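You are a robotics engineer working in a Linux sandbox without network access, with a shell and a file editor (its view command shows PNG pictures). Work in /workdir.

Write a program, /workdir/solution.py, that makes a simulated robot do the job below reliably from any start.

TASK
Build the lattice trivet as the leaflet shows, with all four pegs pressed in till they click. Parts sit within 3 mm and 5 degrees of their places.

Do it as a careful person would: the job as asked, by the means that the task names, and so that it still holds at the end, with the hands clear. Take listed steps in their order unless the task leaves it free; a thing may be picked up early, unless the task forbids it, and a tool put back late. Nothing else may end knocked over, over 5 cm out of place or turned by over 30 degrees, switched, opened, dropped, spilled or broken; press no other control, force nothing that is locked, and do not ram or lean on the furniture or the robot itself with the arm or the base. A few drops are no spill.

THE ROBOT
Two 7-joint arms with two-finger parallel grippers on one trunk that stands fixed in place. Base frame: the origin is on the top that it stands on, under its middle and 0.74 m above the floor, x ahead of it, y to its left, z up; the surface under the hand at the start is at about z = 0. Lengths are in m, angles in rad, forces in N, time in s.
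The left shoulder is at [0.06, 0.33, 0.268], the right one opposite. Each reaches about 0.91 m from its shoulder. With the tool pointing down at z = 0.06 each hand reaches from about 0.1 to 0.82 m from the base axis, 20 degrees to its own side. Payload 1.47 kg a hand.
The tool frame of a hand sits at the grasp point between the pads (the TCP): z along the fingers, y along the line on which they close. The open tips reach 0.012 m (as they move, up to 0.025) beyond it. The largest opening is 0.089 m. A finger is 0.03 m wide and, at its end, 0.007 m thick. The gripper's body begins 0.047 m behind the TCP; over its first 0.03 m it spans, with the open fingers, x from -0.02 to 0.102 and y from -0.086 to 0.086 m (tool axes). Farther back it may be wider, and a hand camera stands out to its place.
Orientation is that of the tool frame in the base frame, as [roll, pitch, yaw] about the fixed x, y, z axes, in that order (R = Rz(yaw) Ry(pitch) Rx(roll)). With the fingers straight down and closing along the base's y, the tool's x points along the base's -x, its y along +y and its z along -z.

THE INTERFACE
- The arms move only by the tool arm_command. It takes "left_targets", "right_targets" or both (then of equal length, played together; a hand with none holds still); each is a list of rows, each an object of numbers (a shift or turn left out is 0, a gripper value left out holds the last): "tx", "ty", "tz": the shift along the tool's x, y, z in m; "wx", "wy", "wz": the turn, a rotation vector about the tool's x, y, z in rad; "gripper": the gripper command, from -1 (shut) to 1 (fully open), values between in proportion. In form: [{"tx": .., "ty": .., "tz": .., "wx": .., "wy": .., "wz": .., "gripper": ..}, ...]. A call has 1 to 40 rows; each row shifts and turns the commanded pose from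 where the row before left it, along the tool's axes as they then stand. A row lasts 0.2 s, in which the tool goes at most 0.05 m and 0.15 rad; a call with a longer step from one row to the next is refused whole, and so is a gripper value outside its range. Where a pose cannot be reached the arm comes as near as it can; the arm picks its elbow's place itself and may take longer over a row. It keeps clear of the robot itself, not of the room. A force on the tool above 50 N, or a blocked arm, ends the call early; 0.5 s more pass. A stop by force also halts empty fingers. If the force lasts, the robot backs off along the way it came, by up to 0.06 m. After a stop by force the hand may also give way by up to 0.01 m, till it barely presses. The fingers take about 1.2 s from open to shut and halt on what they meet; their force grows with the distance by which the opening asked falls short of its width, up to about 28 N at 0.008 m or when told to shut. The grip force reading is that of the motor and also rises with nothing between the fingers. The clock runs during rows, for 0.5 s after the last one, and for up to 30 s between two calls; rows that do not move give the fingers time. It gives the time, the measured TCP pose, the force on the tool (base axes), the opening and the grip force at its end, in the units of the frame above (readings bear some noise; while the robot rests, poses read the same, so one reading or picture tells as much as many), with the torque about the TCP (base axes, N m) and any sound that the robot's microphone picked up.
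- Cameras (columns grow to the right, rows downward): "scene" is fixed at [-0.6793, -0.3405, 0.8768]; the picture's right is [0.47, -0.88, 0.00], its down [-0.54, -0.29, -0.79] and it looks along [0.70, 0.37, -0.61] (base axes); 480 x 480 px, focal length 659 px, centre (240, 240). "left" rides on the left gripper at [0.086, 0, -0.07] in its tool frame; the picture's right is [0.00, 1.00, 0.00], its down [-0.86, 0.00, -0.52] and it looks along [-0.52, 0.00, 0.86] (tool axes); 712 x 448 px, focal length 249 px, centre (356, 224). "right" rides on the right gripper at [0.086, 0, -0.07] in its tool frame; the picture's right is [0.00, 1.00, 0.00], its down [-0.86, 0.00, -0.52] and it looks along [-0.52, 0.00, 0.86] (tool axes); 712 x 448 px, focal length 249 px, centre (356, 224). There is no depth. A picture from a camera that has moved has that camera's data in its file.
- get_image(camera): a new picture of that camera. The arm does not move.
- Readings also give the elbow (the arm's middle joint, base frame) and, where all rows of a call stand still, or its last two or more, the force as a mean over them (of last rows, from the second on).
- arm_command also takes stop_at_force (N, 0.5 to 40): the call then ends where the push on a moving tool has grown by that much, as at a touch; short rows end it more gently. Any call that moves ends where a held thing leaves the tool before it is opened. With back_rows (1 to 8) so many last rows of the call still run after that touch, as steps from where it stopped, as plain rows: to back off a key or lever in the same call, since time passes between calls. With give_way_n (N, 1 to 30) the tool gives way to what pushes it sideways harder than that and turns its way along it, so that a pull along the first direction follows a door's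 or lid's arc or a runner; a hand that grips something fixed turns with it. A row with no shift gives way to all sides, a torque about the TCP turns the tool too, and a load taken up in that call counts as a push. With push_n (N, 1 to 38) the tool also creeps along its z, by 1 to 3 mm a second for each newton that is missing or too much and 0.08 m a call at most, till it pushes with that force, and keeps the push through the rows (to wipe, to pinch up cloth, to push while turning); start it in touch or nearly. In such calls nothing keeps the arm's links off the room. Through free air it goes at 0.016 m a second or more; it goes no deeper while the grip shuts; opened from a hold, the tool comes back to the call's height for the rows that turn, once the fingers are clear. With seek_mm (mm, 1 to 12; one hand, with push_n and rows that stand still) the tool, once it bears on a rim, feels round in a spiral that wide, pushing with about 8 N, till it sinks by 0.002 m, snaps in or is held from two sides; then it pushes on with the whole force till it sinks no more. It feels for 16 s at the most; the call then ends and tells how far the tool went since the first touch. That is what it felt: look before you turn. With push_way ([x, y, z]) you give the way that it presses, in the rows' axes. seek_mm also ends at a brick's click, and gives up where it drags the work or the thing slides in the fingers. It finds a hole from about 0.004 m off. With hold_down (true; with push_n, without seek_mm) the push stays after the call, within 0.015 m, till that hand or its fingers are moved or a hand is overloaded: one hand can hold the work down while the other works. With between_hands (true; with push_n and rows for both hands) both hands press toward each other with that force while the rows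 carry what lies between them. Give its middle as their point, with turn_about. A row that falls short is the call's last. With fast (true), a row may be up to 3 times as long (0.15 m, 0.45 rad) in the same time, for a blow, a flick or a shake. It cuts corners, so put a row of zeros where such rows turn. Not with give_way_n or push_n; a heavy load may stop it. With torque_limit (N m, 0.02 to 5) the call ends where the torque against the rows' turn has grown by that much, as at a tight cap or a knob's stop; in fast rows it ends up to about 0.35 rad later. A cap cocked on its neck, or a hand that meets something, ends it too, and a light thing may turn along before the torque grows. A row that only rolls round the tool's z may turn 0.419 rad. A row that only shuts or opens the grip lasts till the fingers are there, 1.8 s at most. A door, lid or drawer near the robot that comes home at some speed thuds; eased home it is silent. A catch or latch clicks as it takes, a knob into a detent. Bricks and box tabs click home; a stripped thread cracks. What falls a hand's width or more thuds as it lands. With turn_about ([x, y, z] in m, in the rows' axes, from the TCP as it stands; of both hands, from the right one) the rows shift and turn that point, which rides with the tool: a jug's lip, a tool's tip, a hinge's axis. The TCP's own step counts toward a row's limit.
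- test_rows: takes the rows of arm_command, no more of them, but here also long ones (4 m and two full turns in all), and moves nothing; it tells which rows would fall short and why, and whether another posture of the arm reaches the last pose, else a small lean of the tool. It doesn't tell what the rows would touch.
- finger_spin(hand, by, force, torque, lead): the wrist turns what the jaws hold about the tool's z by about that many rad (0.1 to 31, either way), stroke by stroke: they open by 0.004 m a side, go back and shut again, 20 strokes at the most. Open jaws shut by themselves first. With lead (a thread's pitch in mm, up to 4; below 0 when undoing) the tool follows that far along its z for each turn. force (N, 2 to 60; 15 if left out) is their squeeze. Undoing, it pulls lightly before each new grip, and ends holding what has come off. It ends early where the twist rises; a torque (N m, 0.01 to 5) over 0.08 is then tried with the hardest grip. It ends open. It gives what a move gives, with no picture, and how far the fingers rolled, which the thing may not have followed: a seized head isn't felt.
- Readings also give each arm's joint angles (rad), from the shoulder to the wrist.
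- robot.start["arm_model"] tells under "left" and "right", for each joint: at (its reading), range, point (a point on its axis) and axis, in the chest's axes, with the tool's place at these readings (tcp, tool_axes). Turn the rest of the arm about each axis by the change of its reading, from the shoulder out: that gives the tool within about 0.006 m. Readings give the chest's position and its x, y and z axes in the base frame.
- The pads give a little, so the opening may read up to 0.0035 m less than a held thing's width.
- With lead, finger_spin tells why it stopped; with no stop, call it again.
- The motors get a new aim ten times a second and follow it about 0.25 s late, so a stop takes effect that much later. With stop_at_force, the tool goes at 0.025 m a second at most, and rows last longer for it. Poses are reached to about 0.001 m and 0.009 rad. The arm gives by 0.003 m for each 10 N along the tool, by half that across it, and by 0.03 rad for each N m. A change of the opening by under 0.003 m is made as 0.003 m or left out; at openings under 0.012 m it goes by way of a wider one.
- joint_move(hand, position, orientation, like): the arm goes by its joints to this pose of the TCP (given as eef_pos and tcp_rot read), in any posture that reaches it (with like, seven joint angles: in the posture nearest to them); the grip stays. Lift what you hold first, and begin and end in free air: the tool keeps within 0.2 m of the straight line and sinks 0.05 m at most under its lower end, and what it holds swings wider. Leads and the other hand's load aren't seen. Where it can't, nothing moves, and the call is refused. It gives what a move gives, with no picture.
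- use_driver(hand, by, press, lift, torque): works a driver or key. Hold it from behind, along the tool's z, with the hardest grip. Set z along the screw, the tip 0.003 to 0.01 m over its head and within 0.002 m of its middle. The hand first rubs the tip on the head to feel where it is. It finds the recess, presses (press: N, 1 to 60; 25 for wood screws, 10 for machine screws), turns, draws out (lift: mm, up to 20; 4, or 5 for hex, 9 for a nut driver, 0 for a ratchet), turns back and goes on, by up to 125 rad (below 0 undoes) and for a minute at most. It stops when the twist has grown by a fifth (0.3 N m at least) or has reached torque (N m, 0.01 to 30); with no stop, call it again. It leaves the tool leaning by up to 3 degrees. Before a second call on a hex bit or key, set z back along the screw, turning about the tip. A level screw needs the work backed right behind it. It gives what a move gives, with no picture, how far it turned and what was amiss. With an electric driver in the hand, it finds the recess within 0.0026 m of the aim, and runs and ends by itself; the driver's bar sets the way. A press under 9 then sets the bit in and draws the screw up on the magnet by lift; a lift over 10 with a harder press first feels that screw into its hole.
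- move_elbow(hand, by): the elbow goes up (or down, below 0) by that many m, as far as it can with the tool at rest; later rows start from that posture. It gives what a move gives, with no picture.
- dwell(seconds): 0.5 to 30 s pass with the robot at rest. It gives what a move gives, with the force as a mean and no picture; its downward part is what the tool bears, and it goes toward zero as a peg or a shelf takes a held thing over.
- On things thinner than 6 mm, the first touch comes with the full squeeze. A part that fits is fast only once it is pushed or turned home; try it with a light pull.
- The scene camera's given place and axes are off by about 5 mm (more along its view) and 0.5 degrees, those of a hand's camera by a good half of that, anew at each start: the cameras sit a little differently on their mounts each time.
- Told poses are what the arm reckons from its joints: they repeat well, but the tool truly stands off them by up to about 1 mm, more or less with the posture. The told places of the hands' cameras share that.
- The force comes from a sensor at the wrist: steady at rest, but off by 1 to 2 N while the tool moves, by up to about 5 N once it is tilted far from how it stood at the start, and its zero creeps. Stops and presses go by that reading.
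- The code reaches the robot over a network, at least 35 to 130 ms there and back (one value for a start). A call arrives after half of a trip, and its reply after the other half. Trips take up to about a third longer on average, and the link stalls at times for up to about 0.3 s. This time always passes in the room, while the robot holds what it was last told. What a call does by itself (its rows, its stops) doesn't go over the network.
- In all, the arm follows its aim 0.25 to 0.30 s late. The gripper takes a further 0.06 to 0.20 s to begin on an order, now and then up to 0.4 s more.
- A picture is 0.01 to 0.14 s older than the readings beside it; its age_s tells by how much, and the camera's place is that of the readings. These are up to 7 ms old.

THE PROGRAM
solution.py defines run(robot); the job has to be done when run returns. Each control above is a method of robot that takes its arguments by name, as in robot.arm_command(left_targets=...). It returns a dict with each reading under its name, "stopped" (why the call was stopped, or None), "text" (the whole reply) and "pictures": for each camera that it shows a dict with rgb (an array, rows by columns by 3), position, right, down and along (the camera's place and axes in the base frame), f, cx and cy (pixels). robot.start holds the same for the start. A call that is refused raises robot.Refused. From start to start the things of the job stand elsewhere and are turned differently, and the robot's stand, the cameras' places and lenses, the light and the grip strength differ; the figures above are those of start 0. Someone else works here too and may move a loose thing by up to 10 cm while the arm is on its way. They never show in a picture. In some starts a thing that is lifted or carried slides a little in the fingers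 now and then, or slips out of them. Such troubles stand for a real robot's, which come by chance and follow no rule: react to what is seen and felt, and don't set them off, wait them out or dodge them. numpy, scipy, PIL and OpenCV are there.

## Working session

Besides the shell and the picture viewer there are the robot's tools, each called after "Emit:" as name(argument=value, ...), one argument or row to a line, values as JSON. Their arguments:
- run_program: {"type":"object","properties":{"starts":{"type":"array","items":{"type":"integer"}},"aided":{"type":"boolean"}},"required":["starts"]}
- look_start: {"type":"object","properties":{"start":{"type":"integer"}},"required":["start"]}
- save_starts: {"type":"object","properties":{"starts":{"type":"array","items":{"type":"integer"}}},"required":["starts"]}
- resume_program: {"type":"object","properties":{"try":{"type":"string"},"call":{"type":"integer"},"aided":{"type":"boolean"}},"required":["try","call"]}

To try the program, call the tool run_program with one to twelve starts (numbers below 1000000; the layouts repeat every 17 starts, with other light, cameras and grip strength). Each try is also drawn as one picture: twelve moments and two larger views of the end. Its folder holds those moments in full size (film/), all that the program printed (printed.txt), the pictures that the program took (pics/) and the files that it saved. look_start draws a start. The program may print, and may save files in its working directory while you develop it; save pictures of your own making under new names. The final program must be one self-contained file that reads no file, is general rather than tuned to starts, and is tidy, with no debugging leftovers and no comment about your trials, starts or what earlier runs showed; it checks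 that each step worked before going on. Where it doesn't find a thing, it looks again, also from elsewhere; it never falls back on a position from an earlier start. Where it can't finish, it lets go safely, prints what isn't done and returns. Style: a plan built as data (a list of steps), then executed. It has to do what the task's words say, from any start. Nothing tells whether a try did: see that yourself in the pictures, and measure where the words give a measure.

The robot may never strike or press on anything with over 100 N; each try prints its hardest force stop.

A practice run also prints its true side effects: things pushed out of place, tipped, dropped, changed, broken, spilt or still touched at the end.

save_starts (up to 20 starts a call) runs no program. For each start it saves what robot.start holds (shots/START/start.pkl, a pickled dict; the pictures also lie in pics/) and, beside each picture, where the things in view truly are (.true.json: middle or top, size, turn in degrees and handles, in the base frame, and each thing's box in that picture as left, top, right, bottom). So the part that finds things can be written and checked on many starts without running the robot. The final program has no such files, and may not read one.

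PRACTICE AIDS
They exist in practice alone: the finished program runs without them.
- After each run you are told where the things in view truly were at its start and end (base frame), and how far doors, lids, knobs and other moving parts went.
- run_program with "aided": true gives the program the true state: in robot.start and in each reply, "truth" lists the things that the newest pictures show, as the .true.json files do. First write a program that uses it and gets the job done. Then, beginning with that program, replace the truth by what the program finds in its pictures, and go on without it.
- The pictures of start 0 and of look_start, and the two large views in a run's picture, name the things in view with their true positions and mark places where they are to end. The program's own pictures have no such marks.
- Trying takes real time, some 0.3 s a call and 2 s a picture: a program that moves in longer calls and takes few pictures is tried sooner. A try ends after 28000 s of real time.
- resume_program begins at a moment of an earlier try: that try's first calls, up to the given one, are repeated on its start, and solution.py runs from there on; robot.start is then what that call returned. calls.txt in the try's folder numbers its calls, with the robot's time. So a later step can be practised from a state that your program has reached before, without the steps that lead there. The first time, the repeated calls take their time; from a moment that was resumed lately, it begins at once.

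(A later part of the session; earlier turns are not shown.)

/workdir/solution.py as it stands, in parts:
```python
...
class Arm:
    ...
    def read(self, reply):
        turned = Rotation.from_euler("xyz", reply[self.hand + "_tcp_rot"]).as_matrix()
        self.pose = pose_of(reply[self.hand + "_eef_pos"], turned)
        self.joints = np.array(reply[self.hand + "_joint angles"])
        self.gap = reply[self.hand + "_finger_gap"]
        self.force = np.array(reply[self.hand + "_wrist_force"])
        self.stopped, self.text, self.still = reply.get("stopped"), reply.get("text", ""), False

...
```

```bash
cd /workdir; cat src/c_finding.py src/c_strays.py
```

```text
# ---------------------------------------------------------------- finding things

CELL = 3 * MM
TABLE_AREA = np.array([[-0.2, -0.5], [0.8, 0.8]])


def table_map(views, area, z, layer):
    """What most views agree on at height z over the area, for a layer of the pictures (0 to 1)."""
    x, y = np.meshgrid(*(np.arange(a, b, CELL) for a, b in area.T))
    points = np.column_stack([x.ravel(), y.ravel(), np.full(x.size, z)])
    votes = np.full((len(views), len(points)), 2, np.float32)
    for vote, view in zip(votes, views):
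        pixels = view.project(points)
        ray = points - view.camera[:3, 3]
        seen = view.in_sight(pixels) & (np.hypot(ray[:, 0], ray[:, 1]) < -1.8 * ray[:, 2])
        vote[:] = sample(layer(view), pixels.reshape(*x.shape, 2)).ravel()
        seen[seen & (vote < 0.5)] &= ~view.hidden(points[seen & (vote < 0.5)], ())
        vote[~seen] = 2
    votes.sort(axis=0)
    count = (votes < 2).sum(0)
    return np.where(count > 0, votes[count // 4, np.arange(len(points))], 0.2).astype(np.float32).reshape(x.shape)


def footprint_peaks(evidence, area, footprint, least):
    """The places and turns at which a footprint (boxes) stands out in a table map, best first."""
    reach = int(np.linalg.norm(np.abs(footprint).max((0, 1))[:2]) / CELL) + 6
    x, y = np.meshgrid(*[np.arange(-reach, reach + 1) * CELL] * 2)
    distance = box_distance(footprint + [[0, 0, -1], [0, 0, 1]], np.c_[x.ravel(), y.ravel(), 0 * x.ravel()])
    inner, outer = distance < 0, (distance > 4 * MM) & (distance < 12 * MM)
    kernel = (inner / inner.sum() - outer / outer.sum()).reshape(x.shape).astype(np.float32)
    yaws = np.arange(0, 180, 3)
    scores = np.array([cv2.filter2D(evidence, -1, cv2.warpAffine(
        kernel, cv2.getRotationMatrix2D((reach, reach), -float(yaw), 1), x.shape), borderType=cv2.BORDER_CONSTANT)
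        for yaw in yaws])
    best = scores.max(0)
    rows, columns = np.nonzero((best >= cv2.dilate(best, np.ones((11, 11)))) & (best > least))
    return [(best[r, c], flat(*(area[0] + np.array([c, r]) * CELL), 0, yaws[scores[:, r, c].argmax()] * DEG))
            for r, c in sorted(zip(rows, columns), key=lambda at: -best[at])]


def is_dark_wood(thing, view):
    """The dark wood is redder than the rest of the kit, in any light."""
    pixels = view.project(grid_in(thing.shape.bounds * (0.8, 0, 0) + (0, 0, 9 * MM), 3 * MM), thing.pose)
    pixels = pixels[view.in_sight(pixels) & (sample(view.wood, pixels) > 0.9)]
    if len(pixels) < 5:
        return None
    plain = np.log(view.image[view.clear & (view.wood == 0)][::20] + 4)
    red, green, blue = (np.log(sample(view.image, pixels) + 4) - np.median(plain - plain[:, 1:2], axis=0)).T
    return np.median(red - green) > 0.46 * np.median(red - blue)


def best_views(thing, views):
    """The views that show most of the thing, from near and from above."""
    def worth(view):
        ray = apply(inv(thing.pose), view.camera[:3, 3])
        points = thing.shape.points[::7]
        seen = view.in_sight(view.project(points, thing.pose)) & ~view.hidden(apply(thing.pose, points), ())
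        return seen.mean() ** 4 * abs(view.camera[2, 3]) / np.linalg.norm(ray) ** 2
    return sorted(views, key=worth, reverse=True)


def locate(guess, view, others=()):
    """Fits a roughly known wooden thing in a view; gives the fit's support and the thing."""
    best = (0.0, guess)
    slides = (0,) if guess.kind == "frame" else (0, -16 * MM, 16 * MM)
    for slide, radii in [(0, FINE)] + [(slide, COARSE[1:] + FINE) for slide in slides]:
        thing = fit(guess.at(guess.pose @ shift(slide)), [view], radii, ON_TABLE, others)
        share, count = support(thing, view, others)
        best = max(best, (share * (count > 60), thing), key=first)
    return best


def locate_near(guess, view, reach, others, slack=UPRIGHT):
    """Fits a thing that is known but for a small level shift; gives the fit's support and the thing."""
    thing = fit(scan(guess, view, nearby(guess.pose, reach), others), [view], FINE, slack, others)
    share, count = support(thing, view, others)
    return share * (count > 20), thing


def locate_peg(pose, view, reach):
    """Fits a peg that stands in the block."""
    return locate_near(Thing("peg", pose), view, reach, [Thing("block", at_height(pose, 0))])


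def locate_hole(pose, view, reach, others):
    """Finds a hole as a dark disc with lighter wood all round it; gives that contrast and the hole."""
    poses, ring = nearby(pose, reach, 0.5 * MM), turn(2, np.arange(16) * np.pi / 8)[:, :, 0]
    levels = []
    for radius in (2.5 * MM, 5.5 * MM):
        points = (poses[:, None, :3, 3] + radius * ring).reshape(-1, 3)
        pixels = view.project(points)
        seen = view.in_sight(pixels) & ~view.hidden(points, others)
        levels.append(np.ma.array(np.log(4 - sample(view.shade, pixels.reshape(len(poses), -1, 2))), mask=~seen))
    inner, outer = levels
    contrast = ((outer.min(1) - inner.mean(1)) * (inner.count(1) + outer.count(1) >= 24)).filled(0)
    return contrast.max(), fit(Thing("hole", poses[contrast.argmax()]), [view], FINE[1:], UPRIGHT / 3, others)


def locate_part(guess, view, others):
    """Fits a loose part from close by; gives the fit's support and the part."""
    if guess.astray:
        return locate_near(guess, view, 10 * MM, others, TUMBLED / 4)
    if guess.kind == "peg":
        return locate_peg(guess.pose, view, 12 * MM)
    for aside in (0, -14 * MM, 14 * MM):
        share, part = locate(guess.at(guess.pose @ shift(y=aside)), view, others)
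        if share > 0.6:
            break
    return share, fit(part.at(at_height(part.pose, 0)), [view], FINE, LEVEL, others)


def overlaps(one, other):
    """Whether two things would share a good part of their room."""
    points = apply(inv(other.pose) @ one.pose, grid_in(one.shape.bounds, 10 * MM))
    return (box_distance(other.shape.bounds[None], points) < 3 * MM).mean() > 0.12


def find_wood(views, wanted, known=(), area=TABLE_AREA):
    """Finds wooden things on the table, up to the wanted number of each kind, beside the known ones."""
    evidence = table_map(views, area, 9 * MM, lambda view: view.wood)
    guesses = []
    for kind in wanted:
        for score, pose in footprint_peaks(evidence, area, SHAPES[kind].boxes, 0.4)[:24]:
            for yaw in (0, np.pi / 2) if kind == "frame" else (0,):
                guess = Thing(kind, pose @ spin(2, yaw))
                if any(overlaps(guess, thing) for thing in known):
                    continue
                checks = [locate(guess, view, known) for view in best_views(guess, views)[:4]
                          if kind == "frame" or is_dark_wood(guess, view) == (kind == "dark")]
                if checks:
                    share, thing = max(checks, key=first)
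                    guesses.append((share + 0.4 * score, thing))
    found = []
    for merit, thing in sorted(guesses, key=lambda guess: -guess[0]):
        if merit > 0.97 and sum(other.kind == thing.kind for other in found) < wanted[thing.kind] \
                and not any(overlaps(thing, other) for other in [*known, *found]):
            found.append(thing)
    return found


def true_mount(mount, frame, views):
    """A hand camera's pose in the tool's frame, refined from the frame as it is seen from several sides."""
    seen = [inv(view.camera) @ fit(frame, [view], COARSE + FINE, AFLOAT * (1, 1, 2, 1, 1, 1)).pose for view in views]

    def misses(x):
        place = frame.pose @ flat(*x[6:])
        each = [step_of(inv(place) @ view.tool @ mount @ twist(x[:6]) @ pose) / np.repeat([0.7 * MM, 0.15 * DEG], 3)
                for view, pose in zip(views, seen)]
        return np.concatenate(each + [x[:6] / np.repeat([4 * MM, 0.5 * DEG], 3), [place[2, 3] / MM]])

    return mount @ twist(least_squares(misses, np.zeros(10), x_scale=MM, loss="soft_l1", f_scale=2).x[:6])


def raised_points(views):
    """Points that stand clear above the table, from features that two views share."""
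    sift, matcher = cv2.SIFT_create(contrastThreshold=0.02), cv2.BFMatcher()
    features = []
    for view in views:
        keys, marks = sift.detectAndCompute(cv2.cvtColor(view.rgb, cv2.COLOR_RGB2GRAY), view.clear.astype(np.uint8))
        if len(keys) > 10:
            lens = np.array([[view.f, 0, view.centre[0]], [0, view.f, view.centre[1]], [0, 0, 1]])
            features.append((view, lens @ inv(view.camera)[:3], np.array([key.pt for key in keys]), marks))
    found = [np.zeros((0, 3))]
    for (one, lens1, at1, marks1), (two, lens2, at2, marks2) in itertools.combinations(features, 2):
        pairs = np.array([(a.queryIdx, a.trainIdx) for a, b in matcher.knnMatch(marks1, marks2, 2)
                          if a.distance < 0.8 * b.distance])
        if len(pairs) and np.linalg.norm((one.camera - two.camera)[:3, 3]) > 0.07:
            at1, at2 = at1[pairs[:, 0]], at2[pairs[:, 1]]
            points = cv2.triangulatePoints(lens1, lens2, at1.T, at2.T)
            points = (points[:3] / points[3]).T
            miss = np.abs(one.project(points) - at1).max(1) + np.abs(two.project(points) - at2).max(1)
            inside = ((points[:, :2] > TABLE_AREA[0]) & (points[:, :2] < TABLE_AREA[1])).all(1)
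            found.append(points[(miss < 3) & inside & (points[:, 2] > 0.04) & (points[:, 2] < 0.3)])
    return np.vstack(found)


def find_leaflet(views):
    """The leaning board that carries the leaflet, or None."""
    points = raised_points(views)
    best = (14, None, None)
    for yaw in np.arange(0, 360, 2) * DEG:
        axes = turn(2, yaw) @ turn(0, LEAN)
        depth = points @ axes[:, 2]
        near = np.abs(depth[:, None] - depth) < 6 * MM
        if len(points) and near.sum(1).max() > best[0]:
            best = (near.sum(1).max(), axes, points[near[near.sum(1).argmax()]])
    _, axes, points = best
    if axes is None:
        return None
    along, _, out = (points @ axes).T
    middle = axes[:, 0] * np.percentile(along, (2, 98)).mean() + axes[:, 2] * np.median(out)
    return Thing("leaflet", pose_of(middle - axes[:, 1] * middle[2] / axes[2, 1], axes))


# ---------------------------------------------------------------- finding a part that has fallen

SECTORS = 12
# Two points (mm) between which each part is solid.
CORES = {"dark": ((-80, 0, 7), (80, 0, 7)), "pale": ((-74, 0, 13), (74, 0, 13)),
         "keeper": ((-80, 0, 5), (80, 0, 5)), "peg": ((0, 0, 22), (0, 0, 28))}


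def sector(x, y):
    return np.rint(np.arctan2(y, x) * SECTORS / np.pi).astype(int) % SECTORS


def fresh_edges(view, known):
    """For each direction of an edge's normal: how near each pixel lies to an edge that no known thing explains."""
    smooth = cv2.GaussianBlur(view.image, (0, 0), 0.8)
    dx, dy = (cv2.Sobel(smooth, cv2.CV_32F, *order) for order in ((1, 0), (0, 1)))
    channel = (dx ** 2 + dy ** 2).argmax(2)[..., None]
    dx, dy = (np.take_along_axis(slope, channel, 2)[..., 0] for slope in (dx, dy))
    edges, facing = cv2.Canny(dx.astype(np.int16), dy.astype(np.int16), 12, 24, L2gradient=True) > 0, sector(dx, dy)
    explained = np.zeros((SECTORS, *edges.shape), np.uint8)
    for thing in known:
        _, pixels, normals = view.edges(thing, [other for other in known if other is not thing])
        for along, k in itertools.product((-2, 0, 2), (-1, 0, 1)):
            u, v = np.rint(pixels + along * normals[:, ::-1] * (-1, 1)).astype(int).T
            explained[(sector(*normals.T) + k) % SECTORS, v, u] = 1
    for k in range(SECTORS):
        edges &= (facing != k) | (cv2.dilate(explained[k], np.ones((3, 3))) == 0)
    distances = [cv2.distanceTransform((~edges | ((facing - k + 1) % SECTORS > 2)).astype(np.uint8), cv2.DIST_L2, 3)
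                 for k in range(SECTORS)]
    return view.clear / (1 + (np.array(distances) / 2) ** 2)


def pixels_at(view, poses, points):
    """Where some points of a thing appear for each of many poses."""
    placed = points @ poses[:, :3, :3].transpose(0, 2, 1) + poses[:, None, :3, 3]
    return view.project(placed.reshape(-1, 3)).reshape(len(poses), -1, 2)


def cells(view, pixels):
    """The rows and columns of pixels."""
    return tuple(np.rint(pixels).clip(0, view.size - 1).astype(int).transpose(2, 0, 1)[::-1])


def scatter(shape, spot, reach, count, rng):
    """Random poses in which a part may have come to rest round a spot, flat on the table or on other things."""
    propped = rng.random(count) < 0.85
    if shape.black:
        axes = turn(1, (77 + propped * rng.uniform(-77, 50, count)) * DEG)
    else:
        axes = turn(1, propped * rng.uniform(-13, 13, count) * DEG * rng.integers(2, size=count))
        axes = axes @ turn(0, rng.integers(4, size=count) * np.pi / 2)
    poses = np.tile(np.eye(4), (count, 1, 1))
    poses[:, :3, :3] = turn(2, rng.uniform(0, 2 * np.pi, count)) @ axes
    poses[:, :2, 3] = spot + rng.uniform(-reach, reach, (count, 2))
    lowest = (axes[:, 2] @ np.vstack(shape.hulls())[::3].T).min(1)
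    poses[:, 2, 3] = propped * rng.uniform(-8 * MM, 28 * MM, count).clip(min=0) - lowest
    return poses


def jostle(shape, poses, size, rng):
    """The poses with random small changes; for a bar, now and then shifted by a notch or turned over."""
    count, middle = len(poses), shift(z=shape.size[2] * (0.8 if shape.black else 0.5))
    spread = (1, 1, 1, 150, 150, 0) if shape.black else (3, 1, 1, 80, 12, 12)
    steps = rng.normal(size=(count, 6)) * (rng.random((count, 6)) < 0.5) * size * spread
    if not shape.black:
        steps[:, 0] += rng.choice((-32 * MM, 0, 32 * MM), count, p=(0.05, 0.9, 0.05))
    moves = np.tile(np.eye(4), (count, 1, 1))
    moves[:, :3, 3], moves[:, :3, :3] = steps[:, :3], Rotation.from_rotvec(steps[:, 3:]).as_matrix()
    if not shape.black:
        moves[:, :3, :3] @= turn(0, np.pi * (rng.random(count) < 0.1))
    return poses @ middle @ moves @ inv(middle)


class Search:
    """Pictures from several sides, prepared for finding a part of one kind in any pose among the known things."""

    def __init__(self, kind, views, known):
        self.kind, self.shape, self.views, self.known = kind, SHAPES[kind], views, known
        self.core = np.linspace(*CORES[kind], 6) * MM
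        chosen = np.linspace(0, len(self.shape.points) - 1, 70).astype(int)
        self.points, self.tangents = self.shape.points[chosen], self.shape.tangents[chosen]
        self.seen = [[fit(thing, [view], FINE, AFLOAT / 5, [other for other in known if other is not thing])
                      for thing in known] for view in views]
        self.edges = [fresh_edges(view, seen) for view, seen in zip(views, self.seen)]
        self.colours = []
        for view in views:
            dark = np.clip(2.5 - 3 * view.shade / np.median(view.shade[view.clear]), 0, 1)
            self.colours.append(np.where(view.clear, dark * (1 - view.wood) if self.shape.black else view.wood, 0.6))

    def colour_match(self, poses):
        return sum(colour[cells(view, pixels_at(view, poses, self.core))].mean(1) for view, colour in zip(self.views, self.colours))

    def match(self, poses):
        total = self.colour_match(poses) / 3
        for view, edges in zip(self.views, self.edges):
            pixels = pixels_at(view, poses, self.points)
            along = pixels_at(view, poses, self.points + self.tangents * MM) - pixels
            total += edges[(sector(-along[..., 1], along[..., 0]), *cells(view, pixels))].mean(1)
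        return total

    def guesses(self, spot, reach):
        """The likeliest different poses round a spot, from many random ones that are then improved by trial."""
        rng, poses = np.random.default_rng(0), []
        for _ in range(int(4 + reach / (5 * MM))):
            batch = scatter(self.shape, spot, reach, 50000, rng)
            batch = batch[np.argsort(-self.colour_match(batch))[:2000]]
            poses.append(batch[np.argsort(-self.match(batch))[:12]])
        poses = np.concatenate(poses)
        scores = self.match(poses)
        for size in np.geomspace(2.5 * MM, 0.4 * MM, 150):
            trials = jostle(self.shape, poses, size, rng)
            gains = self.match(trials) - scores
            poses[gains > 0], scores = trials[gains > 0], scores + gains.clip(min=0)
        parts = []
        for pose in poses[np.argsort(-scores)]:
            part = Thing(self.kind, pose).righted()
            outline = apply(pose, self.points)
            if len(parts) < 10 and all(other.distance(outline).max() > 4 * MM for other in parts):
                parts.append(part)
        return [fit(part, self.views, FINE, TUMBLED, self.known).righted() for part in parts]

    def merit(self, part):
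        """How well the pictures bear a part out, less if it would float, sink into something or lie on the robot."""
        shares = sorted(presence(fit(part, [view], FINE[1:], TUMBLED / 5, seen), view, seen) for view, seen in zip(self.views, self.seen))
        points = apply(part.pose, np.vstack([part.shape.points, *part.shape.hulls()]))
        gap = min([points[:, 2].min()] + [thing.distance(points).min() for thing in self.known])
        note("   stray", np.round(shares, 2), gap * 1e3, part.shape.roll, part.middle * 1e3, np.arccos(part.pose[2, 2]) / DEG, yaw_of(part.pose) / DEG)
        on_robot = box_distance(FIXED, part.middle[None])[0] < 5 * MM
        return 0.7 * np.mean(shares[-2:]) + 0.3 * np.mean(shares) - 40 * max(0, abs(gap) - 2 * MM) - on_robot
```

```bash
cd /workdir; cat > final.py <<'E'
"""Builds the final solution.py from src/, without the development hooks."""
import ast, glob
text = "".join(open(f).read() for f in sorted(glob.glob('/workdir/src/[a-y]_*.py')))
lines, drop = text.split("\n"), set()
for node in ast.walk(ast.parse(text)):
    if isinstance(node, ast.Expr) and isinstance(node.value, ast.Call) and getattr(node.value.func, 'id', '') in ('note', 'dev_start', 'dev_step'):
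        drop |= set(range(node.lineno - 1, node.end_lineno))
text = "\n".join(l for i, l in enumerate(lines) if i not in drop)
tree = ast.parse(text)
open('/workdir/solution.py', 'w').write(text)
for i, l in enumerate(text.split("\n")):
    if len(l) > 120: print('long', i + 1, len(l), l.strip()[:60])
used = {n.id for n in ast.walk(tree) if isinstance(n, ast.Name) and isinstance(n.ctx, ast.Load)} | {n.attr for n in ast.walk(tree) if isinstance(n, ast.Attribute) and isinstance(n.ctx, ast.Load)}
for n in ast.walk(tree):
    if isinstance(n, (ast.FunctionDef, ast.ClassDef)) and n.name not in used and not n.name.startswith('__') and n.name != 'run': print('unused def', n.name)
    if isinstance(n, ast.Attribute) and isinstance(n.ctx, ast.Store) and n.attr not in used: print('unused attr', n.attr)
    if isinstance(n, ast.FunctionDef):
        loads = {m.id for m in ast.walk(n) if isinstance(m, ast.Name) and isinstance(m.ctx, ast.Load)}
        stores = {m.id for m in ast.walk(n) if isinstance(m, ast.Name) and isinstance(m.ctx, ast.Store)} | {a.arg for a in n.args.args} | {h.name for h in ast.walk(n) if isinstance(h, ast.ExceptHandler) and h.name}
        for s in stores - loads - {'_', 'self'}: print('unused local', n.name, s)
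for n in tree.body:
    for m in ast.walk(n) if isinstance(n, ast.Assign) else ():
        if isinstance(m, ast.Name) and isinstance(m.ctx, ast.Store) and m.id not in used and m.id != '_': print('unused global', m.id)
print(len(text.split("\n")), 'lines')
E
python final.py | cut -c1-100
```

```text
long 240 130 ROLLED = {kind: [SHAPES[kind].rolled(roll) for roll in range
long 315 121 """The same part, described with its y axis as level as can 
long 774 132 return sum(colour[cells(view, pixels_at(view, poses, self.co
long 807 138 shares = sorted(presence(fit(part, [view], FINE[1:], TUMBLED
long 963 125 for (out, one), (back, two) in sorted(itertools.product(exit
long 1163 126 return [(shift(z=PEG_HEAD) @ spin(1, lean * DEG) @ shift(asi
long 1166 133 return [(shift(along * MM, 0, max(height, 2 * MM + abs(lean)
long 1178 130 return [pose @ spin(2, angle * DEG) for angle in range(0, 36
long 1198 121 """A way to move a loose part: by which arm and grip, from w
long 1224 134 tops = [Thing(place.kind, pose).top for place, pose in self.
long 1255 129 return (np.min([centres[:, 2]] + [thing.distance(centres) fo
long 1284 123 Thing(place.kind, pose @ own) for place, own in self.filled.
long 1354 125 walls = [spin(2, angle * DEG) @ shift(0, HOLE * MM, (LOW_WAL
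long 1377 126 counts = {kind: count - sum(part.kind == kind for part in [*
long 1382 131 poses = [block.pose @ shift(x * MM, 0, PEG_IN_BLOCK) for blo
long 1383 122 return [pose for pose in poses if all(apart(pose, peg.pose) 
long 1414 122 starts = [pose @ spin(2, yaw * DEG) for yaw in np.arange(-5,
long 1435 128 if pose is None or place.kind == "keeper" and abs(pose[1, 3]
long 1460 137 search = Search(kind, views, [thing for thing in self.built(
long 1463 142 seated = [Thing(kind, self.frame.pose @ pose) for pose in (s
long 1464 123 merit, part = max([(search.merit(part), part) for part in se
long 1530 136 gaps = [[np.abs(apply(back, points)[:, :2]).max(1).min() - 9
long 1546 130 if self.finger_room(self.frame, way[0] @ spot @ DOWN, wall +
long 1548 129 if all(self.room.stance(arm.hand, way[-1] @ spot @ spin(2, a
long 1570 138 return min([points[:, 2].min() + MM] + [thing.distance(point
long 1574 142 return sum(1.5 for hand, pose in self.tried if hand == arm.h
long 1581 127 effort = cost + drawback + 0.5 * (arm is not self.working) +
long 1590 136 puts[arm.hand, grip.tobytes()] = (ways[0][0] + self.doubt(ar
long 1596 121 yield replace(carry, effort=effort + RELAY + min(cost + draw
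long 1604 140 yield tool_pose(*(rear - 21 * MM * way)[:2], height + tip_re
long 1611 132 outline, core = (apply(part.pose, points) for points in (np.
long 1618 132 for bearing, far in itertools.product(yaw_of(guide.pose) + n
long 1624 122 effort = 100 * max(0, 0.045 - room(core + moves[-1])[1:-1].m
long 1704 122 if support(slid, view, others)[0] > max(support(part, view, 
long 1725 137 spots.append((max(abs(apart(spot, shift(*base)) - 0.42) for 
long 1781 125 """Ways to pass the held bar on a quarter turn nearer to upr
long 1787 128 ends = sorted([grip for grip in ends if abs(grip[0, 3] - hol
long 1908 125 swings = [hole.pose @ spin(2, yaw * DEG) @ shift(-slot[0, 3]
long 2030 123 """Pushes the peg with the shut fingertips, harder and harde
long 2068 127 self.done -= {name for name, action, _ in PLAN if action is 
long 2088 129 for action in (self.back_off, lambda: self.working.held and 
unused local jump refusal
unused local square_up met
2138 lines
```

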